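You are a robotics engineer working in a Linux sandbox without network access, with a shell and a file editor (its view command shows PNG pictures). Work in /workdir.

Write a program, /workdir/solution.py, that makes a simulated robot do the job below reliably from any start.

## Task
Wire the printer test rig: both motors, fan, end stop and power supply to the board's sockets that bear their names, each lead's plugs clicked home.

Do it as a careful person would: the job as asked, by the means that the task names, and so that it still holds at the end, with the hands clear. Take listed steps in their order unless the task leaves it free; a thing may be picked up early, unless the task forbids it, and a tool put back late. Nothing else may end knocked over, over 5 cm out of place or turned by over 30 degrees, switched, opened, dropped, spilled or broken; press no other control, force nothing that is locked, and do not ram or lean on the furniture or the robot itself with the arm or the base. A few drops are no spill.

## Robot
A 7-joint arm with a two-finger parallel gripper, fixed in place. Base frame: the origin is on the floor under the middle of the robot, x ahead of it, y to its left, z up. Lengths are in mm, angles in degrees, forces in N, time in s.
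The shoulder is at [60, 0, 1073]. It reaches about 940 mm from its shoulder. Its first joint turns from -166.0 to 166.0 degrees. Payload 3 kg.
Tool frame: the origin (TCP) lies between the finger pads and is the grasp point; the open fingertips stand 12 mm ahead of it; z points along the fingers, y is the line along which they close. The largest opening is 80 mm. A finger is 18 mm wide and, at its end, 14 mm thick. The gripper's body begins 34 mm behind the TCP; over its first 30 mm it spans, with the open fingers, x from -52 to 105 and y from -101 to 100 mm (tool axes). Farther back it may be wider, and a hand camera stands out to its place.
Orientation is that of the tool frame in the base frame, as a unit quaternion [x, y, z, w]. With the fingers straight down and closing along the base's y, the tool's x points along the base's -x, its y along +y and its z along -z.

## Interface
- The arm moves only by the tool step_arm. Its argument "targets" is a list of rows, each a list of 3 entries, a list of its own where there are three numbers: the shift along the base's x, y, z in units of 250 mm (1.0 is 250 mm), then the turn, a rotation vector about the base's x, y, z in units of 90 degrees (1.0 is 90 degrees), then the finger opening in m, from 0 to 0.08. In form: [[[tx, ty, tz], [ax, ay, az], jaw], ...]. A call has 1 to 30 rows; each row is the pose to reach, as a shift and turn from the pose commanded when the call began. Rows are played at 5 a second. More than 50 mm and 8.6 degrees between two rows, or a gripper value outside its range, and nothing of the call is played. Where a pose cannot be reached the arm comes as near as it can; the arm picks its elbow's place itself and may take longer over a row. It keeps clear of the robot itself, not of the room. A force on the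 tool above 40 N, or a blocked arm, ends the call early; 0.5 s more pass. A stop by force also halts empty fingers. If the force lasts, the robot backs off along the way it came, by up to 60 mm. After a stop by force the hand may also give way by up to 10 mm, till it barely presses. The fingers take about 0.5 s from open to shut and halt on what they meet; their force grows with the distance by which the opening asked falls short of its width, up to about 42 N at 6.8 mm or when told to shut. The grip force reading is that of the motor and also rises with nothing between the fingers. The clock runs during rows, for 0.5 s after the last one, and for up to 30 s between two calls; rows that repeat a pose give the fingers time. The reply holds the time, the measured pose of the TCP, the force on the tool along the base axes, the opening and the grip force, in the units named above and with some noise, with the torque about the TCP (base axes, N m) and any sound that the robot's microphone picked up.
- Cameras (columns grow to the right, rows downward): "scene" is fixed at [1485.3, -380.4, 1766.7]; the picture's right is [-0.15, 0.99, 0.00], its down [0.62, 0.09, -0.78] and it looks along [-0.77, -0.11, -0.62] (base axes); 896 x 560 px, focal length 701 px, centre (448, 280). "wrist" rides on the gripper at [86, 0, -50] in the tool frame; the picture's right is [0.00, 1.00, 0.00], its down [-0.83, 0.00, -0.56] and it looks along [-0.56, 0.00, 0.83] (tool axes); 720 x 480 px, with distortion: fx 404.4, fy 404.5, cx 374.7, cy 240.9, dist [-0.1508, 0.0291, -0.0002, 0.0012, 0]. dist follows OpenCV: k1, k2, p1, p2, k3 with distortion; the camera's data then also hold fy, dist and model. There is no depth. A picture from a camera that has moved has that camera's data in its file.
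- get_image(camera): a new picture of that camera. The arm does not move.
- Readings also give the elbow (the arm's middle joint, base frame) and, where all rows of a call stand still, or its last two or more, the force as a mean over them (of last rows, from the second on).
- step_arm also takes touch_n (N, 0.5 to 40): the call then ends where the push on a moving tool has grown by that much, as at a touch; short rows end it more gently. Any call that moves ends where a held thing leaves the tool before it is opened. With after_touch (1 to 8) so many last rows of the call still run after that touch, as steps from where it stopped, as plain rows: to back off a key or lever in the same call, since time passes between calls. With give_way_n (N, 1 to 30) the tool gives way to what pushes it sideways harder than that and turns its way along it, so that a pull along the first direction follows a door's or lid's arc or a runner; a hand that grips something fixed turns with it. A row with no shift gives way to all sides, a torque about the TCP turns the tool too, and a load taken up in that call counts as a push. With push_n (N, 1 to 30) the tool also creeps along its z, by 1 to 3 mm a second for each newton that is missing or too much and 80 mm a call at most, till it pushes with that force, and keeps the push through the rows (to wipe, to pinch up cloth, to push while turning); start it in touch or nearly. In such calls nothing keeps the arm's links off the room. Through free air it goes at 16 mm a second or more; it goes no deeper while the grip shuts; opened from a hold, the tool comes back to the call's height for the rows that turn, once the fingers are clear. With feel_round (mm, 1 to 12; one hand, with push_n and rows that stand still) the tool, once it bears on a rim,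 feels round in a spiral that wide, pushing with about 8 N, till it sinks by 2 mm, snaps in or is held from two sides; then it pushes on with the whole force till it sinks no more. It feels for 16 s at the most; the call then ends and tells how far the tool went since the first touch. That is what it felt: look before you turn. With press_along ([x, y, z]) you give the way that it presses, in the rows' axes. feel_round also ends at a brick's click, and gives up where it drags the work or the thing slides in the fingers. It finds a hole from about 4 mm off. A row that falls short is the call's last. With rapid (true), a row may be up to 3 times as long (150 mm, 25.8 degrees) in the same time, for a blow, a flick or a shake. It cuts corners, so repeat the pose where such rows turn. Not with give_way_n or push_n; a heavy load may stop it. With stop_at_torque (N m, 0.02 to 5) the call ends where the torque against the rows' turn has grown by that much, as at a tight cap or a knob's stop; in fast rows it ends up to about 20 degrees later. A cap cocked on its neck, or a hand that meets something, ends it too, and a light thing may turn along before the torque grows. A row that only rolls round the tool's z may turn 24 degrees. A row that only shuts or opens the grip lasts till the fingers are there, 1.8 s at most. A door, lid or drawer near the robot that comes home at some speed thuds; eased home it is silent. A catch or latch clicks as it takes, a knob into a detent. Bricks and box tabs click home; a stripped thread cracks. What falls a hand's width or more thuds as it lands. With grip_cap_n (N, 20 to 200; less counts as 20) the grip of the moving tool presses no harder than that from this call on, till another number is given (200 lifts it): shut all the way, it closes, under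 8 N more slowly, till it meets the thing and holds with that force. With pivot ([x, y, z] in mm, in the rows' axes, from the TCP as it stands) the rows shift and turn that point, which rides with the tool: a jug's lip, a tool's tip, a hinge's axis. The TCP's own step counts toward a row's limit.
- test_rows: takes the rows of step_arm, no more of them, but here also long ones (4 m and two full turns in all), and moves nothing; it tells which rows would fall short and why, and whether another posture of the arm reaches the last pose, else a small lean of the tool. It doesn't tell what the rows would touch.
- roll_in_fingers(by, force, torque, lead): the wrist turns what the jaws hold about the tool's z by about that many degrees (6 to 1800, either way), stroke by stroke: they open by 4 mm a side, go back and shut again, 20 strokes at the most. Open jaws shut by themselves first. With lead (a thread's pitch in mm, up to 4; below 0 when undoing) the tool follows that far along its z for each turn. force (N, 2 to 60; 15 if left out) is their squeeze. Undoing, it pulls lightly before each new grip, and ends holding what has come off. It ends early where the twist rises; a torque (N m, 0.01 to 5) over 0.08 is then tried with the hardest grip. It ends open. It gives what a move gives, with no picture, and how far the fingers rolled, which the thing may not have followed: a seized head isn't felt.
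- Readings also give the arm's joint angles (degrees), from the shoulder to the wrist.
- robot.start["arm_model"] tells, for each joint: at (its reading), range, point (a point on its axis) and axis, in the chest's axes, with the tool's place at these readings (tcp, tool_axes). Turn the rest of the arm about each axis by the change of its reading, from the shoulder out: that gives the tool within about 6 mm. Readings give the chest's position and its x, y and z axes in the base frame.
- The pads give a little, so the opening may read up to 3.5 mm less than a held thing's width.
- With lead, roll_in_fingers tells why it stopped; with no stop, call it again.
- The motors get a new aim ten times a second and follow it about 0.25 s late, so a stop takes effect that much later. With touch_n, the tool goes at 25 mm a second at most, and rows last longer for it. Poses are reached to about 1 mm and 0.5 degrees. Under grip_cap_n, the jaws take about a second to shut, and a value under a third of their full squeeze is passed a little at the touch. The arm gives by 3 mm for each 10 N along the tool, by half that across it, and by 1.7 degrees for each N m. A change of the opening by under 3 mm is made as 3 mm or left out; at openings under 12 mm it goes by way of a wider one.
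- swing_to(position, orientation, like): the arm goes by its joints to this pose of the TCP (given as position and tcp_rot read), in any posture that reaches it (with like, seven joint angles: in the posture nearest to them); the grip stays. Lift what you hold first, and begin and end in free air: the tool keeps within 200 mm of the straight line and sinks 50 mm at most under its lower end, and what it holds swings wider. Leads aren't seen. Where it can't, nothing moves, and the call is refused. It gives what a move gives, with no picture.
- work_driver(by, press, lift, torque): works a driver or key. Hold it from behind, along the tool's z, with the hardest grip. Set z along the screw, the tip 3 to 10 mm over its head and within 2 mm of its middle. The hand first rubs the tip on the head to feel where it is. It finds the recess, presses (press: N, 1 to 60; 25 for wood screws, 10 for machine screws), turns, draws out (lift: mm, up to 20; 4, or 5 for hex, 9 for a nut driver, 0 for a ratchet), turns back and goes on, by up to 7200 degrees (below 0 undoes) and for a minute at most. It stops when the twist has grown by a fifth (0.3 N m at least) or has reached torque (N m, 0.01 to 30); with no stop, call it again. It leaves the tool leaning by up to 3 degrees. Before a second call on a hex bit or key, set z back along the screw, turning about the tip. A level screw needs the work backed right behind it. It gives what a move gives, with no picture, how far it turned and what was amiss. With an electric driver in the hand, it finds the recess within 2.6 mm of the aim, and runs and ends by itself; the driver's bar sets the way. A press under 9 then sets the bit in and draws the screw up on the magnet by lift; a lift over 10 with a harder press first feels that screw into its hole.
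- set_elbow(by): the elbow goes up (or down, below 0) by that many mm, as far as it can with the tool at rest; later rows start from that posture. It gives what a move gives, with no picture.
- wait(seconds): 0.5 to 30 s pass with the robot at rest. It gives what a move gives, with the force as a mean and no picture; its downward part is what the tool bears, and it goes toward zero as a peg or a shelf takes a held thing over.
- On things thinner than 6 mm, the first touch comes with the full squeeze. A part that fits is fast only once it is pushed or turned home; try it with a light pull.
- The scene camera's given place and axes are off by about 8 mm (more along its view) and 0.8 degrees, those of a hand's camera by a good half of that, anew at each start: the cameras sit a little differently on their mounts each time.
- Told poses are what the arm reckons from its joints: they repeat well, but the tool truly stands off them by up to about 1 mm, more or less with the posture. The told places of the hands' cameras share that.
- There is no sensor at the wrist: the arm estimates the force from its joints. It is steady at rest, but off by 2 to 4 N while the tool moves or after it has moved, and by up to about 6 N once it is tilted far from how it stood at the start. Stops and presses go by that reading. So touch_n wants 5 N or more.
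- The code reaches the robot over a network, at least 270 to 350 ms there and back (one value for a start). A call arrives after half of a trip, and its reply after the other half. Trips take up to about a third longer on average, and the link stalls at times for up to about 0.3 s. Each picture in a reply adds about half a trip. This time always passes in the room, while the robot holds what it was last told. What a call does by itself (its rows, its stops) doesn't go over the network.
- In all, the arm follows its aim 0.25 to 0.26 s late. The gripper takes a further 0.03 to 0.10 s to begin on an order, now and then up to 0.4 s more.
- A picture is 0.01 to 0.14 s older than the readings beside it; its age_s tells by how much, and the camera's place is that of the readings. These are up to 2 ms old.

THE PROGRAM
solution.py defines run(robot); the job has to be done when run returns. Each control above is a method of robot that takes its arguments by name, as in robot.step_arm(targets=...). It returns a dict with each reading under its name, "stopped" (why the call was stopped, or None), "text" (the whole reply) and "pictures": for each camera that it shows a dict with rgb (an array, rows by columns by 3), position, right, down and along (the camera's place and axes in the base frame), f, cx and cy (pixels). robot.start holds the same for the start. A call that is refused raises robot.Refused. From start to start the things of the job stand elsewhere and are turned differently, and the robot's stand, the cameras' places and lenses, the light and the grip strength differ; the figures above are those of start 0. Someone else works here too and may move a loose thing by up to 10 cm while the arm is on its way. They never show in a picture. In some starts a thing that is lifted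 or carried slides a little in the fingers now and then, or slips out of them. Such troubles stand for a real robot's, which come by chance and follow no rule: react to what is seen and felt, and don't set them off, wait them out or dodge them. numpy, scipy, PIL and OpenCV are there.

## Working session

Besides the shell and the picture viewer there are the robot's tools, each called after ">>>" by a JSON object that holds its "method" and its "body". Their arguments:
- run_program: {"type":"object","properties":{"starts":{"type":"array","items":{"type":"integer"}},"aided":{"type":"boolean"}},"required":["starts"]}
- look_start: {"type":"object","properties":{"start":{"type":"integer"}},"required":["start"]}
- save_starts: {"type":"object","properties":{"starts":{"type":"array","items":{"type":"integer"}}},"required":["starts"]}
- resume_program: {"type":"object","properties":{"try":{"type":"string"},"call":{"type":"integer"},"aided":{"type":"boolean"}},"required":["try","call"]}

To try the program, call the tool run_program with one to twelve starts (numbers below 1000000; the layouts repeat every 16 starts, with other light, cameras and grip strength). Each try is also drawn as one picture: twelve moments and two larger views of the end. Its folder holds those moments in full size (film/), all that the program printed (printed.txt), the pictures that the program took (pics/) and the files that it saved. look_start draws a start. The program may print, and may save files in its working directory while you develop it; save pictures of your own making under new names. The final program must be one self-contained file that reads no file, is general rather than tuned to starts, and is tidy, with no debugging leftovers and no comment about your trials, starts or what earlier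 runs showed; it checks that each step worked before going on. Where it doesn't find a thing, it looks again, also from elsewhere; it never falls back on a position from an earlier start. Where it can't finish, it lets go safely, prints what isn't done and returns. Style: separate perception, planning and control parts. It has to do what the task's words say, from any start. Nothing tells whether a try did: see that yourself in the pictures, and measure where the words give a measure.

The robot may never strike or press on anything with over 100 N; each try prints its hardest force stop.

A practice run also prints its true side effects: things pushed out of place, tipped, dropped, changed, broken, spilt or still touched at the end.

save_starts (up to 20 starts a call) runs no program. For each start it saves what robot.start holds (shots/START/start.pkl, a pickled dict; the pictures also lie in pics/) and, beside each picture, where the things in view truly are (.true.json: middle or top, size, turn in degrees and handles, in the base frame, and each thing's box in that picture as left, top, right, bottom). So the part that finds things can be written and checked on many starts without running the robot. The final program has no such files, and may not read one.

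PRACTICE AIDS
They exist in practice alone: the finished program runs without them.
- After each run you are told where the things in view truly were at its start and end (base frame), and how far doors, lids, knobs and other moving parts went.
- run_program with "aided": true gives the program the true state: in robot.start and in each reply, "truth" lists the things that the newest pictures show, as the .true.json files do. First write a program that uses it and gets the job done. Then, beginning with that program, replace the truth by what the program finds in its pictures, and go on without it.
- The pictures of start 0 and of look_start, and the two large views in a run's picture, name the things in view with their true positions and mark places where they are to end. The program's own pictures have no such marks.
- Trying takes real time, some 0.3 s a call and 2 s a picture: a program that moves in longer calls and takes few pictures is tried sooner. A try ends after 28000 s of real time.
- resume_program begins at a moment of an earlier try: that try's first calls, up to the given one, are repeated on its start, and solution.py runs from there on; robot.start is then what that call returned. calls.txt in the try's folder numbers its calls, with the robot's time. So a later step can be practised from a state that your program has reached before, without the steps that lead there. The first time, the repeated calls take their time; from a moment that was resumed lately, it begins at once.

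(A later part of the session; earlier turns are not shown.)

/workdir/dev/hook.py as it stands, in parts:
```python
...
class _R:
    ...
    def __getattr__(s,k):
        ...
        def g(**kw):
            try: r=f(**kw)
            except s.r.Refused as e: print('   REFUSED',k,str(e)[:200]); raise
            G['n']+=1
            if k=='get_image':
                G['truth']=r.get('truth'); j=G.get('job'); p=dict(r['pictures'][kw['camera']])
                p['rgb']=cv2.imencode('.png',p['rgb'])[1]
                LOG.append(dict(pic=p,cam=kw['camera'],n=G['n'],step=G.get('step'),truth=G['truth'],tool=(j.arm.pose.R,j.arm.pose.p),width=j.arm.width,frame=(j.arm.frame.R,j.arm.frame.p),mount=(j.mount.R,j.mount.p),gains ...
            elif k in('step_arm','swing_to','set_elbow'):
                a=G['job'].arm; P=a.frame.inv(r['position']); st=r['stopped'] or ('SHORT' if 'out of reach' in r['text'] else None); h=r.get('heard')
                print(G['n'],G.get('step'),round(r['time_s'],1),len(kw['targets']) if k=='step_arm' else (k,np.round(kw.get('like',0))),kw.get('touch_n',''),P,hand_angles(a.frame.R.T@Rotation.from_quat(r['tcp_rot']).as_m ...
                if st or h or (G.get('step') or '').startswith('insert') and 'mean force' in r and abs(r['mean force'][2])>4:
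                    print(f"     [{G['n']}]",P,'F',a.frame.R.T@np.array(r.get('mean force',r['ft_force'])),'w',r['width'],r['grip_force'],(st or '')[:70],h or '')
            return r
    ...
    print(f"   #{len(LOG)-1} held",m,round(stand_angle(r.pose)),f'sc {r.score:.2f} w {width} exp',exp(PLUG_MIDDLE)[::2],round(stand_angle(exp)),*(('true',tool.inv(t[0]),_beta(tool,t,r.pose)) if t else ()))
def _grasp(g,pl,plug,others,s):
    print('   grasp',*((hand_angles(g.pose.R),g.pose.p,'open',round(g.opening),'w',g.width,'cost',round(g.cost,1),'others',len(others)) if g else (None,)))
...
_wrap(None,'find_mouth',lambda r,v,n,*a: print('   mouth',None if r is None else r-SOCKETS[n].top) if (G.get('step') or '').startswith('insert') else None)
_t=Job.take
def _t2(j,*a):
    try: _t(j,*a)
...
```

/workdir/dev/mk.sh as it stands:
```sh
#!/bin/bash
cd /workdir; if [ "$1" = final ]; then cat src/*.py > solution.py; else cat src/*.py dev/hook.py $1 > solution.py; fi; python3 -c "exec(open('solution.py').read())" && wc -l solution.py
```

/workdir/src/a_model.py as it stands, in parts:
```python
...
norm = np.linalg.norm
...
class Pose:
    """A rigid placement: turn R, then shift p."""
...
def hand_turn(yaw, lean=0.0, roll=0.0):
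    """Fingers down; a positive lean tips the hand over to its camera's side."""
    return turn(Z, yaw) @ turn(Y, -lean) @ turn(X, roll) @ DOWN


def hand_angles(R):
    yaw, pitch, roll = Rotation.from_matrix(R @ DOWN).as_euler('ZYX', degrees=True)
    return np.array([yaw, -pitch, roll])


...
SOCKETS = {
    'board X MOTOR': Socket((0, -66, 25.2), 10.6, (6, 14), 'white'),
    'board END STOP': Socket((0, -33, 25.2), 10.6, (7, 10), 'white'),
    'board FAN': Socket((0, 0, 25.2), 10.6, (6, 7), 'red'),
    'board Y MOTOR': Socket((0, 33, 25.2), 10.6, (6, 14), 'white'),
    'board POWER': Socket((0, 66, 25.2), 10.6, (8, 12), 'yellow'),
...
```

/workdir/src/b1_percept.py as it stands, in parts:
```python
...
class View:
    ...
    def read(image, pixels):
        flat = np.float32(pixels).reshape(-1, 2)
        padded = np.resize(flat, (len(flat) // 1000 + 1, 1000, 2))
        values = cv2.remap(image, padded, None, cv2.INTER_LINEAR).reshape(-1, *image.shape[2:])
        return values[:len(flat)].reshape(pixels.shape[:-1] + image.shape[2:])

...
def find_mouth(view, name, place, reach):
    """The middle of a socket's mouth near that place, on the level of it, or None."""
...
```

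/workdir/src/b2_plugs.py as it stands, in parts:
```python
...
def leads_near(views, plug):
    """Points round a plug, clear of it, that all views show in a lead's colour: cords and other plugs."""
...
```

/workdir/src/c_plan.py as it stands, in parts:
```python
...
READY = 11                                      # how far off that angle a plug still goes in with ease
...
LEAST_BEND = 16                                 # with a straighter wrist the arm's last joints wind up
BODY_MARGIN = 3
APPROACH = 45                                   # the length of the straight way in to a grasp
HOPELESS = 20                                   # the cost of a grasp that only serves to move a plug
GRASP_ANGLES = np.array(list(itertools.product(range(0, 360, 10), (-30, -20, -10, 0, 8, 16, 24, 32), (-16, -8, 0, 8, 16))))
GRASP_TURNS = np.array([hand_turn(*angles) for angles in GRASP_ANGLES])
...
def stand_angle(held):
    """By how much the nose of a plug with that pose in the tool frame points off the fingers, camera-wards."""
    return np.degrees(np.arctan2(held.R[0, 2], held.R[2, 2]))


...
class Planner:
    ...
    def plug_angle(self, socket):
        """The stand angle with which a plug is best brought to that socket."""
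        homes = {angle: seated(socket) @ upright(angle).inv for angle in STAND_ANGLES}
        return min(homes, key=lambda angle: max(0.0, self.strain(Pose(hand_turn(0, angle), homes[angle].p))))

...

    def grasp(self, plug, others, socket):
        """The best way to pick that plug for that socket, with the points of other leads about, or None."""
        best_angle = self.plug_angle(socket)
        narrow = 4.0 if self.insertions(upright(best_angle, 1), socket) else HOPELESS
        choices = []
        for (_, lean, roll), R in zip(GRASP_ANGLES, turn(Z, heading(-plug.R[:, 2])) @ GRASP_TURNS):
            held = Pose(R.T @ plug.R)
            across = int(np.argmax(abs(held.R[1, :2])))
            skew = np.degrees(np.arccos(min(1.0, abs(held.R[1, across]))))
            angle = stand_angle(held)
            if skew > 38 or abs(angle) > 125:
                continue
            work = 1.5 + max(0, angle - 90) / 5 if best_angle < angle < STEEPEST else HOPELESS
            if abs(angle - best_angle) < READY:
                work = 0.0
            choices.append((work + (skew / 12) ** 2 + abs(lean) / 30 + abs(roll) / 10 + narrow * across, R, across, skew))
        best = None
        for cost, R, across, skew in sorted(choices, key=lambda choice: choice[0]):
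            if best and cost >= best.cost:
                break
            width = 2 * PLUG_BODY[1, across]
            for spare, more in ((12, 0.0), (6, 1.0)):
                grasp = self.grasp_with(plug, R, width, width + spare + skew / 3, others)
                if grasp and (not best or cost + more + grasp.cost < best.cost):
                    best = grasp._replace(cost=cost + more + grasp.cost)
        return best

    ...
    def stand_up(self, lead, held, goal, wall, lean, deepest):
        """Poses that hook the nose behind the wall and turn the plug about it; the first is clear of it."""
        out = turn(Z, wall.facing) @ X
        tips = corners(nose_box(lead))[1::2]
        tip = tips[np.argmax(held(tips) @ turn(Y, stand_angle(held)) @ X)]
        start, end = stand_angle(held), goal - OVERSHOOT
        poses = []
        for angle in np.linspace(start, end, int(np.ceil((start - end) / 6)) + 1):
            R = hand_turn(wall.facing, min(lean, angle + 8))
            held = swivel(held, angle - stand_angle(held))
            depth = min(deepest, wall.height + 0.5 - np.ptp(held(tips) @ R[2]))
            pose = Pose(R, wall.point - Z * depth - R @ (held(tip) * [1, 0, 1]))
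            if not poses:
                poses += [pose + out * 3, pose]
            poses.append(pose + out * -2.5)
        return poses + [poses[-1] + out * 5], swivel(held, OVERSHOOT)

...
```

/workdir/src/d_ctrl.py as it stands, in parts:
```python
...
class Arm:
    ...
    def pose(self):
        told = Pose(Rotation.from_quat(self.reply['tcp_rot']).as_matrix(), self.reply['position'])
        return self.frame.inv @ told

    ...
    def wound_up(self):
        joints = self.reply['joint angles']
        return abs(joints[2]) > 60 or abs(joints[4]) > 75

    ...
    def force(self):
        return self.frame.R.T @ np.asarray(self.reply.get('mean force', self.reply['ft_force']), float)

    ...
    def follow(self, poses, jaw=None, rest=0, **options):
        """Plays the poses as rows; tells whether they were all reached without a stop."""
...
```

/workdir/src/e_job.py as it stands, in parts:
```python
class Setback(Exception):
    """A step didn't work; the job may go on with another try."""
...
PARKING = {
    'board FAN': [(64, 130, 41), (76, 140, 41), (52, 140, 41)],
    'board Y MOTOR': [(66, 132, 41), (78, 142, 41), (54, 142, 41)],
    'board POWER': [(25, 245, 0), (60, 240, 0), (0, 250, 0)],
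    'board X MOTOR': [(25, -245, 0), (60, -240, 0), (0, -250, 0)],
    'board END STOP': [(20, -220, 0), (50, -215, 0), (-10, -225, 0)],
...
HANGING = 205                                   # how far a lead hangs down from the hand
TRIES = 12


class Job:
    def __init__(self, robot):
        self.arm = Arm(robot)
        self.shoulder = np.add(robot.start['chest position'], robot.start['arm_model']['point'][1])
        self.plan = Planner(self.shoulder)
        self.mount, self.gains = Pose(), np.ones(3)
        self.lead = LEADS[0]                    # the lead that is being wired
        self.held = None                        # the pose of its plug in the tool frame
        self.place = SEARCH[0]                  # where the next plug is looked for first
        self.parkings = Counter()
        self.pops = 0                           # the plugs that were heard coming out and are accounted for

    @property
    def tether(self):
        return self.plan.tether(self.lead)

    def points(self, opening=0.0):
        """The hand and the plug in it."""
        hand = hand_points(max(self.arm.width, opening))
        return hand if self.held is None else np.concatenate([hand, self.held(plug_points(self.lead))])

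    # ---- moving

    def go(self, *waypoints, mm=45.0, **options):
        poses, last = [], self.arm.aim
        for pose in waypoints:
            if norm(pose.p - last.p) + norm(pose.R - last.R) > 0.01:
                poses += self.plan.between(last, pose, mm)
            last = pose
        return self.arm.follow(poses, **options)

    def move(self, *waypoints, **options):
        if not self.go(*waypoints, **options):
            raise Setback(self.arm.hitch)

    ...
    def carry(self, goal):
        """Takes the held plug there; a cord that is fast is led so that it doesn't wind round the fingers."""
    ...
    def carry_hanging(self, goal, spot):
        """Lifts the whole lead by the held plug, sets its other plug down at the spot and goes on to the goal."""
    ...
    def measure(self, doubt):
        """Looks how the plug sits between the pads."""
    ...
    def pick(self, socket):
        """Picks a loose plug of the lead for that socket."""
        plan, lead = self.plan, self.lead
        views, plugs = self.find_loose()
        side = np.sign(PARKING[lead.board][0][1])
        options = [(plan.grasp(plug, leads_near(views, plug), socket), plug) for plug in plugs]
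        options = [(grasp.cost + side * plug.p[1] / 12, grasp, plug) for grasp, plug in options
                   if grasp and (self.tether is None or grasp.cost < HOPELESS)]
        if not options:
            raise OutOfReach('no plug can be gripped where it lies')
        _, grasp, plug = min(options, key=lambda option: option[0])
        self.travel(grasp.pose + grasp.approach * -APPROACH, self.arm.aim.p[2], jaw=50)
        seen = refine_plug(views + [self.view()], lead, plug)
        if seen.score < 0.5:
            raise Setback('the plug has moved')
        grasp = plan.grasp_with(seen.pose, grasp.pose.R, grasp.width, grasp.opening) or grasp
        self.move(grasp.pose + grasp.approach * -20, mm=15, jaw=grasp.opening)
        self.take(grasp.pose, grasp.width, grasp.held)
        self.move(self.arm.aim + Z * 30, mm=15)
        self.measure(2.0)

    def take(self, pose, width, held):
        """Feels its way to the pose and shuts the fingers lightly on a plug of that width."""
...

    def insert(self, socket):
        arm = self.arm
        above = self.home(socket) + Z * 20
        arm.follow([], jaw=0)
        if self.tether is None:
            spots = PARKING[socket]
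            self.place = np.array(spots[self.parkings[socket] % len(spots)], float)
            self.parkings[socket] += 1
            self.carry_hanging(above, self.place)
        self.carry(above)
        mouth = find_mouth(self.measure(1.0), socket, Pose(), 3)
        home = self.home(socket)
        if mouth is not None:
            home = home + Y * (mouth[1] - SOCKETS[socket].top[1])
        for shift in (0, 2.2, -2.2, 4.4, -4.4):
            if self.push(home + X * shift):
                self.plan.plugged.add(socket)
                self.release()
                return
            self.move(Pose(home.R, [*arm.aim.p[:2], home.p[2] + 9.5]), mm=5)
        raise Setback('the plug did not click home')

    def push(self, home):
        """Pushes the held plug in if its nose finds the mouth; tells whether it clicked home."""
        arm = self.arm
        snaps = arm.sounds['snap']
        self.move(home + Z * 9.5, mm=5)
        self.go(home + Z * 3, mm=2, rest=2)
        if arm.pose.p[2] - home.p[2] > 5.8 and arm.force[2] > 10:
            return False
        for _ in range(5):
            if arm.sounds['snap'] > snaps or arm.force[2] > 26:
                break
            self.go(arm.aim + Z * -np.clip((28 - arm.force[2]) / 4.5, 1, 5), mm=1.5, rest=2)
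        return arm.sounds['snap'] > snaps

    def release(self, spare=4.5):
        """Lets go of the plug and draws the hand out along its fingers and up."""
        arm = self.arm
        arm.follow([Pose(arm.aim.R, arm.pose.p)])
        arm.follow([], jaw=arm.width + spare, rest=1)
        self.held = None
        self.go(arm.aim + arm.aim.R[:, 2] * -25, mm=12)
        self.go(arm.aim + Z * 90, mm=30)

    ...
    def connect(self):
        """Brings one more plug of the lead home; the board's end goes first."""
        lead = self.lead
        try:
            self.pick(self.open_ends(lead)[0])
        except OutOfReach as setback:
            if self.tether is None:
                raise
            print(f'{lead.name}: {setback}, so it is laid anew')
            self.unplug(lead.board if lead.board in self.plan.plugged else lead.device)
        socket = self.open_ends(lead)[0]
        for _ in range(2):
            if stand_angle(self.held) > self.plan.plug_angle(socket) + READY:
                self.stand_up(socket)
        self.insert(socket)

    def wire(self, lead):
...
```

```bash
cd /workdir && python3 - <<'E'
import re
def sub(f,a,b,n=1):
    s=open(f).read(); assert s.count(a)>=1,(f,a); open(f,'w').write(s.replace(a,b,n))
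c='src/c_plan.py'; e='src/e_job.py'; d='src/d_ctrl.py'
# grasps
sub(c,"(-16, -8, 0, 8, 16))))","range(-24, 25, 8))))")
sub(c,"def grasp(self, plug, others, socket):\n        \"\"\"The best way to pick that plug for that socket, with the points of other leads about, or None.\"\"\"",
"def grasp(self, plug, others, socket, missed):\n        \"\"\"The best way to pick that plug for that socket, or None; it shuns other leads' points and missed grasps.\"\"\"")
sub(c,"""            if skew > 38 or abs(angle) > 125:
                continue
""","""            canted = np.degrees(np.arctan2(abs(held.R[1, 1 - across]), abs(held.R[1, across])))
            if skew > 38 or canted > MOST_CANT[across] or abs(angle) > 125:
                continue
""")
sub(c,"""            choices.append((work + (skew / 12) ** 2 + abs(lean) / 30 + abs(roll) / 10 + narrow * across, R, across, skew))
""","""            work += sum(4 for pose in missed if norm(pose.p - plug.p) < 25 and norm(pose.R - R) < 0.4)
            choices.append((work + (skew / 12) ** 2 + abs(lean) / 30 + abs(roll) / 10 + narrow * across, R, across, skew))
""")
sub(c,"BODY_MARGIN = 3\n","MOST_CANT = (23, 33)                            # beyond it the pads jam on a plug's edges: across its width, its thickness\nBODY_MARGIN = 3\n")
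# taper of the hook
sub(c,"""            depth = min(deepest, wall.height + 0.5 - np.ptp(held(tips) @ R[2]))
""","""            depth = min(deepest, np.interp(angle - end, (10, 45), (4.5, 7)), wall.height + 0.5 - np.ptp(held(tips) @ R[2]))
""")
# arm
s=open(d).read()
s=re.sub(r"    @property\n    def wound_up.*?\n\n","",s,flags=re.S,count=1)
s=re.sub(r"    def swing\(.*?return self.note\(reply\)\n\n","",s,flags=re.S,count=1)
open(d,'w').write(s)
# job
sub(e,"TRIES = 12\n","""TRIES = 12
# Where the nose feels for a socket's mouth, off the aim: the camera is least sure along its line of sight.
PROBES = [(0, 0), (2, 0), (-2, 0), (4, 0), (-4, 0), (1, 1.6), (1, -1.6), (-1.5, 1.6), (-1.5, -1.6), (6, 0), (-6, 0)]
SEEN_TOO_FAR = 1.3                              # a plug's rounded edges make it look that much farther off
""")
sub(e,"""        self.parkings = Counter()
""","""        self.parkings = Counter()
        self.parked = False                     # whether the lead's other plug has been set down to wait
        self.missed = []                        # the grasps that have failed
""")
sub(e,"plan.grasp(plug, leads_near(views, plug), socket)","plan.grasp(plug, leads_near(views, plug), socket, self.missed)")
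sub(e,"""        self.take(grasp.pose, grasp.width, grasp.held)
        self.move(self.arm.aim + Z * 30, mm=15)
        self.measure(2.0)
""","""        self.missed.append(grasp.pose)
        self.take(grasp.pose, grasp.width, grasp.held)
        self.move(self.arm.aim + Z * 30, mm=15)
        self.measure(2.0)
        self.missed.clear()
""")
s=open(e).read()
i=s.index("    def insert(self, socket):"); j=s.index("    def release(self")
s=s[:i]+'''    def insert(self, socket):
        """Takes the held plug to the socket and pushes it in; tells whether it clicked home."""
        arm = self.arm
        above = self.home(socket) + Z * 20
        arm.follow([], jaw=0)
        if self.tether is None and not self.parked:
            spots = PARKING[socket]
            self.place = np.array(spots[self.parkings[socket] % len(spots)], float)
            self.parkings[socket] += 1
            self.carry_hanging(above, self.place)
            self.parked = True
        self.carry(above)
        mouth = find_mouth(self.measure(1.0), socket, Pose(), 3)
        home = self.home(socket)
        sideways = home.R[:, 1]
        if mouth is not None:
            home = home + sideways * (sideways @ (mouth - SOCKETS[socket].top))
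        home = self.feel_mouth(home + np.cross(sideways, Z) * SEEN_TOO_FAR)
        if home and self.push(home):
            self.plan.plugged.add(socket)
            self.release()
            return True
        self.move(Pose(arm.aim.R, arm.pose.p) + Z * 20, mm=5)
        self.measure(2.5)
        return False

    def feel_mouth(self, home):
        """Sets the nose down lightly here and there; gives the home pose over the place where it sinks in."""
        arm = self.arm
        shifts = np.array(PROBES) @ [np.cross(home.R[:, 1], Z), home.R[:, 1]]
        heights = []
        for shift in shifts:
            self.set_down(home + shift)
            heights.append(arm.pose.p[2])
            sunk = np.array(heights) < min(max(heights) - 0.6, min(heights) + 0.6)
            if len(heights) > 2 and sunk.any():
                return home + shifts[:len(sunk)][sunk].mean(0)
        return None

    def set_down(self, home):
        """Brings the nose down on the socket, too lightly for the plug to slip."""
        clear = home + Z * 9.5
        self.move(Pose(home.R, [*self.arm.aim.p[:2], clear.p[2]]), clear, home + Z * 3, mm=3.3, rest=2)

    def push(self, home):
        """Pushes the held plug in, harder and harder; tells whether it clicked home."""
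        arm = self.arm
        snaps = arm.sounds['snap']
        self.set_down(home)
        for _ in range(5):
            if arm.sounds['snap'] > snaps or arm.force[2] > 26 or arm.pose.p[2] < home.p[2] - 1:
                break
            self.go(arm.aim + Z * -np.clip((24 - arm.force[2]) / 4.5, 1.5, 4), mm=1.5, rest=2)
        return arm.sounds['snap'] > snaps

'''+s[j:]
open(e,'w').write(s)
sub(e,"""        for _ in range(2):
            if stand_angle(self.held) > self.plan.plug_angle(socket) + READY:
                self.stand_up(socket)
        self.insert(socket)
""","""        self.parked = False
        for _ in range(3):
            for _ in range(2):
                if stand_angle(self.held) > self.plan.plug_angle(socket) + READY:
                    self.stand_up(socket)
            if self.insert(socket):
                return
        raise Setback('the plug did not click home')
""")
h='dev/hook.py'
sub(h,"def _grasp(g,pl,plug,others,s):","def _grasp(g,pl,plug,others,*a):")
sub(h,"""if st or h or (G.get('step') or '').startswith('insert') and 'mean force' in r and abs(r['mean force'][2])>4:""","""if st or h or G.get('push') and 'mean force' in r:""")
sub(h,"_t=Job.take\n","""_fm=Job.feel_mouth; _sd=Job.set_down; _pu=Job.push
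def _sd2(j,h): _sd(j,h); G.setdefault('zs',[]).append(round(float(j.arm.pose.p[2]-h.p[2]),1))
def _fm2(j,h):
    G['zs']=[]; r=_fm(j,h); print('   probes',G['zs'],'->',None if r is None else r.p[:2]-h.p[:2],'hand',hand_angles(h.R)); return r
def _pu2(j,h):
    G['push']=0; G['zs']=[]; out=[]; n=j.arm.note
    def n2(r): x=n(r); out.append(f"{j.arm.pose.p[2]-h.p[2]:.1f}/{j.arm.force[2]:.0f}N"); return x
    j.arm.note=n2
    try: r=_pu(j,h)
    finally: del j.arm.note
    print('   push',*out,r,'grip',j.arm.reply['grip_force']); return r
Job.feel_mouth=_fm2; Job.set_down=_sd2; Job.push=_pu2
_t=Job.take
""")
sub(h,"if st or h or G.get('push')","if st or (h and 'snap' not in str(h)) or G.get('push')")
E
python3 - <<'E'
exec(open('/workdir/dev/lib.py').read())
R=hand_turn(0,20); print(R[:,0],np.cross(R[:,1],Z))
E
dev/mk.sh
```

```text
[-0.94  0.   -0.34] [1. 0. 0.]
1564 solution.py
```

>>> {"method": "run_program", "body": {"starts": [4,1], "aided": true}}

```text
start 4: the program ran to its end; ended at 1187 s after 595 calls; force stops 1, the hardest at 40 N; side effects: none; picture: runs/020_start4/film.png
truly, at the start (base frame, mm): green motor lead middle [614.0, 295.0, 883.0]; green plug middle [559.0, 349.0, 885.0], turned -117.0 degrees; green plug middle [538.0, 307.0, 885.0], turned -117.0 degrees; red fan lead middle [613.0, 216.0, 883.0]; red plug middle [547.0, 255.0, 885.0], turned -103.0 degrees; red plug middle [536.0, 208.0, 885.0], turned -103.0 degrees; yellow power lead middle [556.0, -276.0, 883.0]; yellow plug middle [481.0, -259.0, 885.0], turned -85.0 degrees; yellow plug middle [485.0, -306.0, 885.0], turned -85.0 degrees; white switch lead middle [629.0, -308.0, 883.0]; white plug middle [553.0, -319.0, 885.0], turned -64.0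 degrees; white plug middle [573.0, -362.0, 885.0], turned -64.0 degrees; blue motor lead middle [630.0, -462.0, 883.0]; blue plug middle [570.0, -415.0, 885.0], turned -110.0 degrees; blue plug middle [553.0, -460.0, 885.0], turned -110.0 degrees; glass wash jar middle [740.0, 20.0, 925.0], turned -90.0 degrees
truly, at the end (base frame, mm): green motor lead middle [582.0, -9.0, 945.0]; green plug middle [597.0, -43.0, 950.0], turned -90.0 degrees; green plug middle [513.0, 28.0, 915.0], turned -90.0 degrees; red fan lead middle [555.0, -38.0, 946.0]; red plug middle [576.0, -109.0, 914.0], turned -89.0 degrees; red plug middle [513.0, -4.0, 915.0], turned 88.0 degrees; yellow power lead middle [564.0, 80.0, 949.0]; yellow plug middle [533.0, 128.0, 940.0], turned -90.0 degrees; yellow plug middle [514.0, 61.0, 915.0], turned -90.0 degrees; white switch lead middle [556.0, -92.0, 954.0]; white plug middle [514.0, -37.0, 915.0], turned -90.0 degrees; white plug middle [514.0, -133.0, 914.0], turned -90.0 degrees; blue motor lead middle [574.0, -31.0, 970.0]; blue plug middle [514.0, -71.0, 915.0], turned -89.0 degrees; blue plug middle [596.0, 37.0, 950.0], turned -90.0 degrees; glass wash jar middle [740.0, 20.0, 925.0], turned -90.0 degrees
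truly, parts that move: frame corner screw turns from 0 (shut) to 1440 (open) degrees: 0 at the start, 0 to 0 on the way, 0 at the end
[487|984] insert white board END STOP
   #109 held [-3.5  0.6  9. ] 13 sc 0.72 w 15.4 exp [-3.7  8.5] 14 true [-2.9 -0.9  7.4] [19, 9]
   mouth [-0.2  0.3  0. ]
   probes [4.6, 5.9, 5.6] -> [0. 0.] hand [ 0.  13.4 -0.4]
   push 4.9/5N 2.7/12N 2.0/18N -0.9/14N True grip 31.4
[501|1010] pick white END STOP
   #112 plug [  35.5 -202.3    7.6] dir -109 dip 8 roll 1 sc 0.92 err [0.7 1.6 0.1] 2
   grasp [70.7 -0.   0. ] [  36.4 -199.5   13. ] open 28 w 16.0 cost 1.5 others 62
   took w 15.4 f 18.2 off [ 0.5 -0.2 -0.4]
   #114 held [ 2.4 -0.4  6.1] 83 sc 0.81 w 15.4 exp [3.  5.4] 83 true [3.9 0.6 5.6] [83, 97]
[514|1030] stand_up white END STOP
   walls [(0.2, [-1.0, -118.0, 24.0], 90)]
   #115 held [-2.6 -0.4  8.6] 8 sc 0.78 w 15.4 exp [-1.4  9.5] 13 true [-2.9  0.4  8.3] [21, 13]
[519|1043] insert white END STOP
   #116 held [-3.4  1.1  8.9] 6 sc 0.82 w 15.4 exp [-2.6  8.6] 8 true [-3.6 -0.6  9. ] [13, 3]
   mouth [0.1 0.3 0. ]
   probes [6.4, 6.5, 6.6, 5.9] -> [4. 0.] hand [ 0.1  6.4 -0.2]
   push 5.7/10N 4.5/15N 3.4/15N 2.3/17N 0.5/19N -0.9/18N False grip 18.7
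   #117 held [-3.6  1.9  5.7] 43 sc 0.70 w 15.4 exp [-3.4  8.9] 6 true [-2.6 -0.2  5.4] [43, -31]
[534|1073] stand_up white END STOP
   walls []
end stop lead: the plug can not be stood up as it is held
[535|1076] put_down white 
[541|1089] pick white END STOP
   #120 plug [  18.2 -219.7   10.3] dir -153 dip 22 roll 16 sc 0.93 err [1.3 1.3 0.7] 3
   grasp [36.6 -0.   8. ] [  21.2 -219.1   16.9] open 30 w 16.0 cost 2.7 others 56
   took w 15.6 f 17.9 off [ 0.5 -0.8 -0.5]
   #122 held [0.4 0.6 7.7] 70 sc 0.70 w 15.6 exp [2.6 6.2] 66 true [3.8 0.1 6.7] [65, 115]
[554|1109] stand_up white END STOP
   walls [(0.2, [-1.0, -118.0, 24.0], 90)]
   #123 held [-2.1 -1.   7.6] 2 sc 0.85 w 15.4 exp [-3.3  9.7] 13 true [-2.6  0.1  8.2] [30, 4]
[559|1122] insert white END STOP
   #124 held [-3.2  0.8  8.4] 0 sc 0.74 w 15.4 exp [-2.1  7.6] 2 true [-2.6 -0.8  7.6] [3, 1]
   mouth [0.1 0.2 0. ]
   probes [5.6, 6.8, 6.2] -> [0. 0.] hand [-0.  -0.2 -0.3]
   push 5.7/12N 3.7/12N 3.0/19N 2.5/23N 1.8/26N 0.8/28N False grip 30.8
   #125 held [-2.7  1.4  6.4] 9 sc 0.78 w 15.4 exp [-3.2  8.4] 0 true [-0.9 -0.5  5.7] [17, -17]
[573|1151] insert white END STOP
   #126 held [-2.4  0.8  6.4] 11 sc 0.67 w 15.4 exp [-2.7  6.4] 9 true [-1.4 -0.6  5.3] [17, 1]
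   mouth [0.  0.3 0. ]
   probes [5.3, 6.1, 6.2] -> [0. 0.] hand [ 0.1 11.  -0.3]
   push 5.1/8N 3.4/14N 2.7/22N 1.0/25N -0.4/25N True grip 31.2
[588|1178] check white 
cpu 124

start 1: the program ran to its end; ended at 1172 s after 601 calls; force stops 0; side effects: none; picture: runs/020_start1/film.png
truly, at the start (base frame, mm): green motor lead middle [880.0, 287.0, 883.0]; green plug middle [817.0, 331.0, 885.0], turned -108.0 degrees; green plug middle [803.0, 286.0, 885.0], turned -108.0 degrees; red fan lead middle [808.0, 249.0, 883.0]; red plug middle [737.0, 283.0, 885.0], turned -93.0 degrees; red plug middle [734.0, 235.0, 885.0], turned -93.0 degrees; yellow power lead middle [745.0, -272.0, 883.0]; yellow plug middle [690.0, -255.0, 885.0], turned -116.0 degrees; yellow plug middle [669.0, -298.0, 885.0], turned -116.0 degrees; white switch lead middle [845.0, -304.0, 883.0]; white plug middle [769.0, -289.0, 885.0], turned -84.0 degrees; white plug middle [775.0, -337.0, 885.0], turned -84.0 degrees; blue motor lead middle [745.0, -406.0, 883.0]; blue plug middle [669.0, -415.0, 885.0], turned -65.0 degrees; blue plug middle [689.0, -459.0, 885.0], turned -65.0 degrees
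truly, at the end (base frame, mm): green motor lead middle [781.0, -17.0, 951.0]; green plug middle [796.0, -43.0, 950.0], turned -90.0 degrees; green plug middle [713.0, 28.0, 915.0], turned -90.0 degrees; red fan lead middle [767.0, -41.0, 949.0]; red plug middle [776.0, -109.0, 914.0], turned -90.0 degrees; red plug middle [713.0, -4.0, 915.0], turned -91.0 degrees; yellow power lead middle [716.0, 126.0, 944.0]; yellow plug middle [713.0, 61.0, 915.0], turned -90.0 degrees; yellow plug middle [733.0, 128.0, 940.0], turned 90.0 degrees; white switch lead middle [730.0, -100.0, 980.0]; white plug middle [714.0, -38.0, 915.0], turned -90.0 degrees; white plug middle [713.0, -133.0, 914.0], turned -90.0 degrees; blue motor lead middle [775.0, -30.0, 970.0]; blue plug middle [713.0, -71.0, 915.0], turned -90.0 degrees; blue plug middle [797.0, 37.0, 950.0], turned -90.0 degrees; glass wash jar middle [940.0, 20.0, 925.0], turned -90.0 degrees
truly, parts that move: frame corner screw turns from 0 (shut) to 1440 (open) degrees: 0 at the start, 0 to 0 on the way, 0 at the end
  13. ] open 28 w 16.0 cost 2.3 others 54
   grasp [ 1.2 -0.   0. ] [  32.5 -233.    13. ] open 29 w 16.0 cost 1.6 others 21
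   took w 15.5 f 19.8 off [ 0.4  0.1 -0.1]
   #110 held [2.2 0.7 7.1] 92 sc 0.80 w 15.2 exp [3.4 5.9] 90 true [2.7 0.2 6.3] [91, 89]
[504|973] stand_up white board END STOP
   walls [(2.4, [-1.0, -118.0, 24.0], 90)]
   #111 held [-1.3 -0.4  9.7] 23 sc 0.70 w 15.5 exp [-1.7 11. ] 21 true [-1.5 -0.3  9. ] [26, 24]
[509|986] insert white board END STOP
   #112 held [-2.1  0.2  9.8] 16 sc 0.64 w 15.2 exp [-1.3  9.7] 23 true [-3.9 -0.5  9.7] [29, 17]
   mouth [ 0.8 -0.1  0. ]
   probes [5.9, 7.4, 6.2] -> [-1. -0.] hand [ 0.1 16.5  0.1]
   push 6.4/6N 6.1/13N 4.6/15N 4.2/20N 3.8/22N 3.6/24N False grip 41.4
   #113 held [-2.   0.3  9.6] 18 sc 0.59 w 15.2 exp [-2.1  9.8] 16 true [-4.2 -0.1  8.5] [28, 4]
[525|1024] insert white board END STOP
   #114 held [-2.   0.3  9.7] 20 sc 0.54 w 15.2 exp [-2.   9.6] 18 true [-3.7  0.2  9.1] [28, 8]
   mouth [1.1 0.1 0. ]
   probes [6.3, 7.1, 5.6] -> [-2. -0.] hand [ 0.1 19.8  0.1]
   push 5.8/4N 5.3/11N 3.7/15N 3.4/18N 3.1/20N 0.0/18N True grip 40.8
[541|1052] pick white END STOP
   #117 plug [  35.  -203.5    8.3] dir -109 dip 11 roll 1 sc 0.93 err [-0.6  1.3 -0.2] 0
   grasp [70.9 -0.   0. ] [  36.  -200.7   13.9] open 28 w 16.0 cost 1.5 others 65
   took w 15.5 f 19.9 off [ 0.1  0.6 -0.5]
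   #119 held [ 3.8 -0.4  5.5] 79 sc 0.71 w 15.5 exp [3.5 5.1] 80 true [ 4.3 -0.9  5. ] [79, 101]
[554|1075] stand_up white END STOP
   walls [(0.2, [-1.0, -118.0, 24.0], 90)]
   #120 held [-0.4 -0.5  8.8] 25 sc 0.57 w 15.5 exp [0.8 8.8] 21 true [0.2 0.1 7.7] [26, 24]
[559|1088] insert white END STOP
   #121 held [0.8 0.8 8.7] 38 sc 0.51 w 15.2 exp [-0.4  8.8] 25 true [-0.7 -0.2  7.8] [26, 24]
   mouth [1.4 0.2 0. ]
   probes [6.5, 6.3, 6.1, 3.4] -> [4. 0.] hand [-0.2 37.5  0.5]
   push 3.8/1N 0.1/3N 0.1/10N 0.0/16N 0.0/20N 0.0/24N False grip 40.6
   #122 held [-0.1  0.5  8.6] 32 sc 0.60 w 15.2 exp [0.8 8.7] 38 true [-1.4  0.2  7.7] [49, 25]
[574|1121] stand_up white END STOP
   walls [(0.2, [-1.0, -118.0, 24.0], 90)]
   #123 held [ 0.3 -0.3  8.7] 23 sc 0.68 w 15.2 exp [-1.  9.] 21 true [-0.7  0.2  8. ] [29, 21]
[579|1134] insert white END STOP
   #124 held [-0.1  0.6  8.9] 23 sc 0.64 w 15.2 exp [0.3 8.7] 23 true [-1.2 -0.1  7.9] [29, 17]
   mouth [1.3 0.4 0. ]
   probes [5.8, 6.8, 5.8] -> [-1. -0.] hand [-0.1 23.2  0.4]
   push 5.8/7N 4.4/10N 3.5/16N 3.2/19N -0.0/14N True grip 41.0
[594|1165] check white 
cpu 135
```

```bash
cd /workdir && grep -v -E "walls|mouth|took|grasp \[|plug \[" runs/020_start4/printed.txt | cut -c1-130 | head -150
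```

```text
[0|0] find_rig red 
   rig [513.9  -3.8 879.9] 0.14 mount [ -4.2   2.6 -10.8] [-0.07, 0.21, 0.26] [1.0099999904632568, 1.0, 0.9900000095367432]
[10|16] pick red board FAN
   #9 held [3.  1.6 7.7] 99 sc 0.70 w 15.4 exp [2.8 7.5] 90 true [1.9 0.4 6.7] [91, 89]
[23|36] stand_up red board FAN
   #10 held [-5.7 -0.5 10.2] 9 sc 0.71 w 15.4 exp [-2.8 12.8] 13 true [-4.6 -0.1  8.7] [21, 13]
[28|51] insert red board FAN
   #11 held [-6.6  0.7 10.6] 10 sc 0.83 w 15.4 exp [-5.7 10.2] 9 true [-4.6 -0.6  9.6] [13, 5]
   probes [5.1, 5.1, 5.9] -> [ 1. -0.] hand [-0.   9.6  0. ]
     [37] [-5.7 -0.5 47.5] F [-1.4 -0.2  0.3] w 0.0 24.2 stopped in row 6: the held thing left the tool; the commanded pose is  
fan lead: stopped in row 6: the held thing left the tool; the commanded pose is now the measured one
[41|82] pick red board FAN
   #16 held [ 2.3  0.9 13.2] 52 sc 0.84 w 10.3 exp [ 2.3 13.1] 49 true [ 2.   0.4 13.1] [0, 0]
[54|106] stand_up red board FAN
   #17 held [-4.9 -0.7 14.6] 6 sc 0.60 w 10.3 exp [-2.8 14.4] 13 true [-4.  -0.3 13.7] [17, 17]
[60|122] insert red board FAN
   #18 held [-7.9 -0.3 18.6] 12 sc 0.72 w 10.1 exp [-4.9 14.6] 6 true [-3.7  0.2 14. ] [6, 6]
fan lead: the plug can not go in as it is held
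[66|138] put_down red 
[74|157] pick red board FAN
   #23 held [1.9 1.2 6.9] 40 sc 0.81 w 10.6 exp [1.8 8.3] 43 true [ 1.8 -0.   6.2] [-17, 10]
[87|178] stand_up red board FAN
   #24 held [-1.8 -0.5  7.9] 12 sc 0.81 w 10.6 exp [-0.1  7.6] 13 true [-0.5 -0.7  6.6] [17, 17]
[92|191] insert red board FAN
   #25 held [-2.8 -0.4  8.3] 14 sc 0.76 w 10.3 exp [-1.8  7.9] 12 true [-0.5 -0.5  6. ] [12, 12]
   probes [5.0, 4.7, 5.4] -> [0. 2.] hand [89.9 14.3  0.1]
   push 4.9/6N 2.3/13N -1.3/10N True grip 31.2
[107|224] pick red FAN
   #30 held [3.  1.8 7.1] 91 sc 0.87 w 15.4 exp [2.9 7. ] 90 true [ 2.4 -0.3  6.5] [90, 90]
[120|246] stand_up red FAN
   #31 held [-6.  -0.7 10.7] 13 sc 0.80 w 15.4 exp [-1.9 11.5] 13 true [-4.5  0.2  9.4] [17, 17]
[126|263] insert red FAN
   #32 held [-6.3  0.9 10.5] 13 sc 0.78 w 15.4 exp [-6.  10.7] 13 true [-5.1 -0.4  8.6] [17, 11]
   probes [5.4, 5.1, 6.2] -> [ 1. -0.] hand [-0.1 13.  -0.2]
   push 5.0/5N 3.3/13N 2.7/18N 2.4/21N -0.8/17N True grip 31.2
[141|294] pick green board Y MOTOR
   #37 held [3.9 1.2 7.6] 91 sc 0.79 w 15.4 exp [3.7 8.8] 91 true [ 4.6 -0.9  6.8] [90, 90]
[154|314] stand_up green board Y MOTOR
   #38 held [-3.6 -0.5 10.7] 8 sc 0.68 w 15.4 exp [-1.6 12.4] 13 true [-2.9  0.   9.6] [24, 10]
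[159|328] insert green board Y MOTOR
   #39 held [-4.5  1.  12.2] 9 sc 0.77 w 15.2 exp [-3.6 10.7] 8 true [-2.8 -1.1 10.4] [14, 2]
   probes [5.2, 5.1, 5.7] -> [ 2. -0.] hand [-0.2  8.9 -0. ]
   push 4.7/4N 3.3/12N 3.0/17N 2.2/21N 2.1/22N 1.3/26N False grip 31.3
   #40 held [-3.7  1.  11.4] 13 sc 0.69 w 15.4 exp [-4.5 12.2] 9 true [-2.1 -0.6  9. ] [23, -5]
[175|365] insert green board Y MOTOR
   #41 held [-4.3  1.  11.3] 23 sc 0.55 w 15.4 exp [-3.7 11.4] 13 true [-2.6 -0.8  8.8] [23, 3]
   probes [5.3, 5.9, 4.6] -> [-2.  0.] hand [-0.2 23.1 -0. ]
   push 4.5/3N 2.9/11N 1.8/15N -1.2/13N True grip 30.9
[189|390] pick green Y MOTOR
   #46 held [2.8 1.5 7. ] 84 sc 0.81 w 15.4 exp [2.7 7. ] 83 true [ 2.2 -0.4  5.8] [83, 97]
[202|411] stand_up green Y MOTOR
   #47 held [ 0.7 -0.4  7.7] 11 sc 0.60 w 15.4 exp [-1.2 10.7] 17 true [-3.7  0.3  9.8] [21, 21]
[208|429] insert green Y MOTOR
   #48 held [-5.   1.4 10.7] 19 sc 0.75 w 15.4 exp [0.7 7.7] 11 true [-4.5 -0.   9.3] [21, 1]
   probes [5.6, 6.3, 6.3] -> [0. 0.] hand [-0.  18.8 -0.1]
   push 5.6/5N 3.4/12N 2.8/17N 2.5/18N 0.7/19N -1.4/18N True grip 31.2
[224|461] pick yellow board POWER
   #51 none; truth [array([ -33. , -255.1,    5.4]), array([ -29.2, -302.1,    5.4])]
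   #54 none; truth [array([ -33. , -255.1,    5.4]), array([ -29.2, -302.1,    5.4])]
   #59 held [3.6 0.8 7.9] 93 sc 0.75 w 15.4 exp [3.6 8.6] 91 true [ 5.3 -1.2  7.2] [91, 89]
[249|495] stand_up yellow board POWER
     [251] [  -0.6 -101.4   33.4] F [0.4 1.6 0. ] w 15.4 18.6 stopped in row 4: the force on the tool changed by as much as was as
   #60 held [-3.8 -0.1 10.9] 5 sc 0.83 w 15.4 exp [-2.1 12.8] 13 true [-2.8  0.2  9.9] [26, 8]
[254|509] insert yellow board POWER
   #61 held [-4.3  1.  11. ] 2 sc 0.72 w 15.4 exp [-3.8 10.9] 5 true [-4.1 -0.4  9.5] [8, 2]
   probes [4.6, 4.7, 5.6] -> [ 1. -0.] hand [-0.1  2.4 -0. ]
   push 4.4/4N 3.1/12N 2.4/17N 1.6/19N 0.9/20N -0.4/20N False grip 18.9
   #62 held [-3.1  1.   7.4] 10 sc 0.75 w 15.4 exp [-4.3 11. ] 2 true [-3.1 -0.2  7.2] [13, -9]
[270|546] insert yellow board POWER
   #63 held [-3.6  1.1  7.6] 12 sc 0.73 w 15.4 exp [-3.1  7.4] 10 true [-3.4 -0.7  7.1] [13, 5]
   probes [5.2, 6.6, 6.4] -> [0. 0.] hand [-0.1 11.6 -0. ]
   push 5.1/6N 3.3/11N -0.6/8N True grip 18.7
[283|571] pick yellow POWER SUPPLY
   #68 held [2.6 1.6 6.3] 44 sc 0.88 w 15.6 exp [1.7 6.8] 46 true [2.1 0.7 5.9] [45, -45]
[296|595] stand_up yellow POWER SUPPLY
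   #69 held [-0.1 -0.7  7.3] 14 sc 0.73 w 15.4 exp [0.9 7.2] 17 true [ 0.6 -0.5  5.6] [24, 18]
[302|611] insert yellow POWER SUPPLY
   #70 held [-1.6  1.2  8.1] 13 sc 0.80 w 15.4 exp [-0.1  7.3] 14 true [-0.6 -0.2  6.4] [18, 10]
   probes [5.3, 4.9, 5.6] -> [2. 0.] hand [ 0.1 13.3 -0.1]
   push 4.7/5N 3.2/13N 2.7/17N 2.4/19N -0.7/17N True grip 31.0
[317|643] pick blue board X MOTOR
   #73 none; truth [array([  55.6, -411.5,    5.4]), array([  38.5, -456.5,    5.4])]
   #76 none; truth [array([  55.6, -411.5,    5.4]), array([  38.5, -456.5,    5.4])]
   #81 held [3.1 1.3 7.2] 93 sc 0.84 w 15.4 exp [3.2 7.8] 92 true [ 3.8 -0.7  6.8] [91, 89]
[342|678] stand_up blue board X MOTOR
   #82 held [-3.1 -0.6  9.8] 7 sc 0.59 w 15.4 exp [-2.  11.9] 13 true [-3.3  0.5 10. ] [19, 15]
[349|700] insert blue board X MOTOR
   #83 held [-4.9  1.2 10.6] 10 sc 0.83 w 15.4 exp [-3.1  9.8] 7 true [-4.1  0.1  9.3] [15, -1]
   probes [5.0, 6.1, 6.0] -> [0. 0.] hand [-0.2 10.4 -0. ]
   push 4.7/3N 3.2/10N 2.2/16N 1.0/18N -2.1/15N False grip 18.4
   #84 held [-4.6  1.2  6.9] 10 sc 0.78 w 15.4 exp [-4.9 10.6] 10 true [-3.4 -0.9  5.7] [15, 5]
[364|734] insert blue board X MOTOR
   #85 held [-4.1  0.7  7. ] 11 sc 0.73 w 15.4 exp [-4.6  6.9] 10 true [-3.2 -0.7  6.4] [16, 4]
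   probes [4.8, 6.2, 5.9] -> [0. 0.] hand [-0.2 10.9 -0. ]
     [376] [ -1.4 -66.3  39.6] F [-2.   1.1 19.3] w 15.6 19.2 stopped in row 3: the force on the tool passed its limit at 40 N (th
   push 4.9/5N 3.1/12N 1.9/17N 0.5/17N 0.1/19N -1.7/19N False grip 19.2
   #86 held [-5.1  1.   1.8] 24 sc 0.81 w 15.6 exp [-4.1  7. ] 11 true [-4.1 -0.8  0.7] [24, -2]
[378|759] stand_up blue board X MOTOR
X motor lead: the plug can not be stood up as it is held
[379|763] put_down blue 
[387|783] pick blue board X MOTOR
   grasp None
     [397] [  40.6 -223.6   20.4] F [-0.4  0.3 -0.6] w 32.0 0.0 stopped in row 4: the force on the tool changed by as much as was 
   #91 held [2.1 0.4 8.3] 60 sc 0.68 w 15.4 exp [1.9 9.4] 58 true [ 4.6 -0.5  7.9] [62, 118]
[400|803] stand_up blue board X MOTOR
   #92 held [-2.2 -0.5  9.6] 2 sc 0.70 w 15.4 exp [-1.5 10.4] 13 true [-1.9  0.1  9.5] [29, 5]
[405|815] insert blue board X MOTOR
   #93 held [-3.3  1.2  9.9] 7 sc 0.74 w 15.4 exp [-2.2  9.6] 2 true [-1.4 -0.9  9.3] [6, -2]
   probes [5.1, 5.2, 6.3] -> [ 1. -0.] hand [-0.2  7.   0.1]
   push 5.0/7N 3.2/12N 2.4/18N 0.9/17N -1.2/16N True grip 31.1
[422|854] pick blue X MOTOR
   #98 held [ 2.8 -0.1  5.6] 77 sc 0.75 w 15.4 exp [3.  5.1] 77 true [5.2 0.1 4.8] [77, 103]
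[435|872] stand_up blue X MOTOR
   #99 held [ 0.1 -0.6  7. ] 5 sc 0.72 w 15.4 exp [-0.3  8.4] 17 true [-0.1  0.3  5.8] [30, 12]
[440|885] insert blue X MOTOR
   #100 held [-1.4  0.9  7.7] 14 sc 0.75 w 15.4 exp [0.1 7. ] 5 true [ 0.1 -1.   6.6] [14, -4]
   probes [5.2, 6.6, 5.2] -> [-1. -0.] hand [ 0.1 14.4 -0.1]
   push 5.0/5N 3.2/11N -0.7/7N True grip 31.4
[453|915] pick white board END STOP
   #105 held [ 3.  -0.2  6.7] 92 sc 0.71 w 15.4 exp [2.7 6.5] 90 true [ 4.8 -0.2  6.9] [90, 90]
[466|935] stand_up white board END STOP
   #106 held [-2.8 -0.9  9.4] 8 sc 0.78 w 15.4 exp [-1.6 11.1] 13 true [-3.5  0.2  9.5] [23, 11]
[471|948] insert white board END STOP
   #107 held [-4.2  1.3 10.2] 7 sc 0.66 w 15.4 exp [-2.8  9.4] 8 true [-3.7 -0.6  9.4] [11, 5]
   probes [5.4, 6.6, 6.1] -> [0. 0.] hand [-0.   7.1 -0.3]
   push 5.4/5N 3.6/13N 3.1/18N 2.4/21N 1.8/23N 0.8/24N False grip 31.7
   #108 held [-3.7  0.9  8.5] 14 sc 0.83 w 15.4 exp [-4.2 10.2] 7 true [-3.4 -1.3  7.2] [19, -5]
[487|984] insert white board END STOP
   #109 held [-3.5  0.6  9. ] 13 sc 0.72 w 15.4 exp [-3.7  8.5] 14 true [-2.9 -0.9  7.4] [19, 9]
   probes [4.6, 5.9, 5.6] -> [0. 0.] hand [ 0.  13.4 -0.4]
   push 4.9/5N 2.7/12N 2.0/18N -0.9/14N True grip 31.4
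[501|1010] pick white END STOP
   #114 held [ 2.4 -0.4  6.1] 83 sc 0.81 w 15.4 exp [3.  5.4] 83 true [3.9 0.6 5.6] [83, 97]
[514|1030] stand_up white END STOP
   #115 held [-2.6 -0.4  8.6] 8 sc 0.78 w 15.4 exp [-1.4  9.5] 13 true [-2.9  0.4  8.3] [21, 13]
[519|1043] insert white END STOP
   #116 held [-3.4  1.1  8.9] 6 sc 0.82 w 15.4 exp [-2.6  8.6] 8 true [-3.6 -0.6  9. ] [13, 3]
   probes [6.4, 6.5, 6.6, 5.9] -> [4. 0.] hand [ 0.1  6.4 -0.2]
   push 5.7/10N 4.5/15N 3.4/15N 2.3/17N 0.5/19N -0.9/18N False grip 18.7
   #117 held [-3.6  1.9  5.7] 43 sc 0.70 w 15.4 exp [-3.4  8.9] 6 true [-2.6 -0.2  5.4] [43, -31]
[534|1073] stand_up white END STOP
end stop lead: the plug can not be stood up as it is held
[535|1076] put_down white 
[541|1089] pick white END STOP
   #122 held [0.4 0.6 7.7] 70 sc 0.70 w 15.6 exp [2.6 6.2] 66 true [3.8 0.1 6.7] [65, 115]
[554|1109] stand_up white END STOP
   #123 held [-2.1 -1.   7.6] 2 sc 0.85 w 15.4 exp [-3.3  9.7] 13 true [-2.6  0.1  8.2] [30, 4]
[559|1122] insert white END STOP
   #124 held [-3.2  0.8  8.4] 0 sc 0.74 w 15.4 exp [-2.1  7.6] 2 true [-2.6 -0.8  7.6] [3, 1]
   probes [5.6, 6.8, 6.2] -> [0. 0.] hand [-0.  -0.2 -0.3]
```

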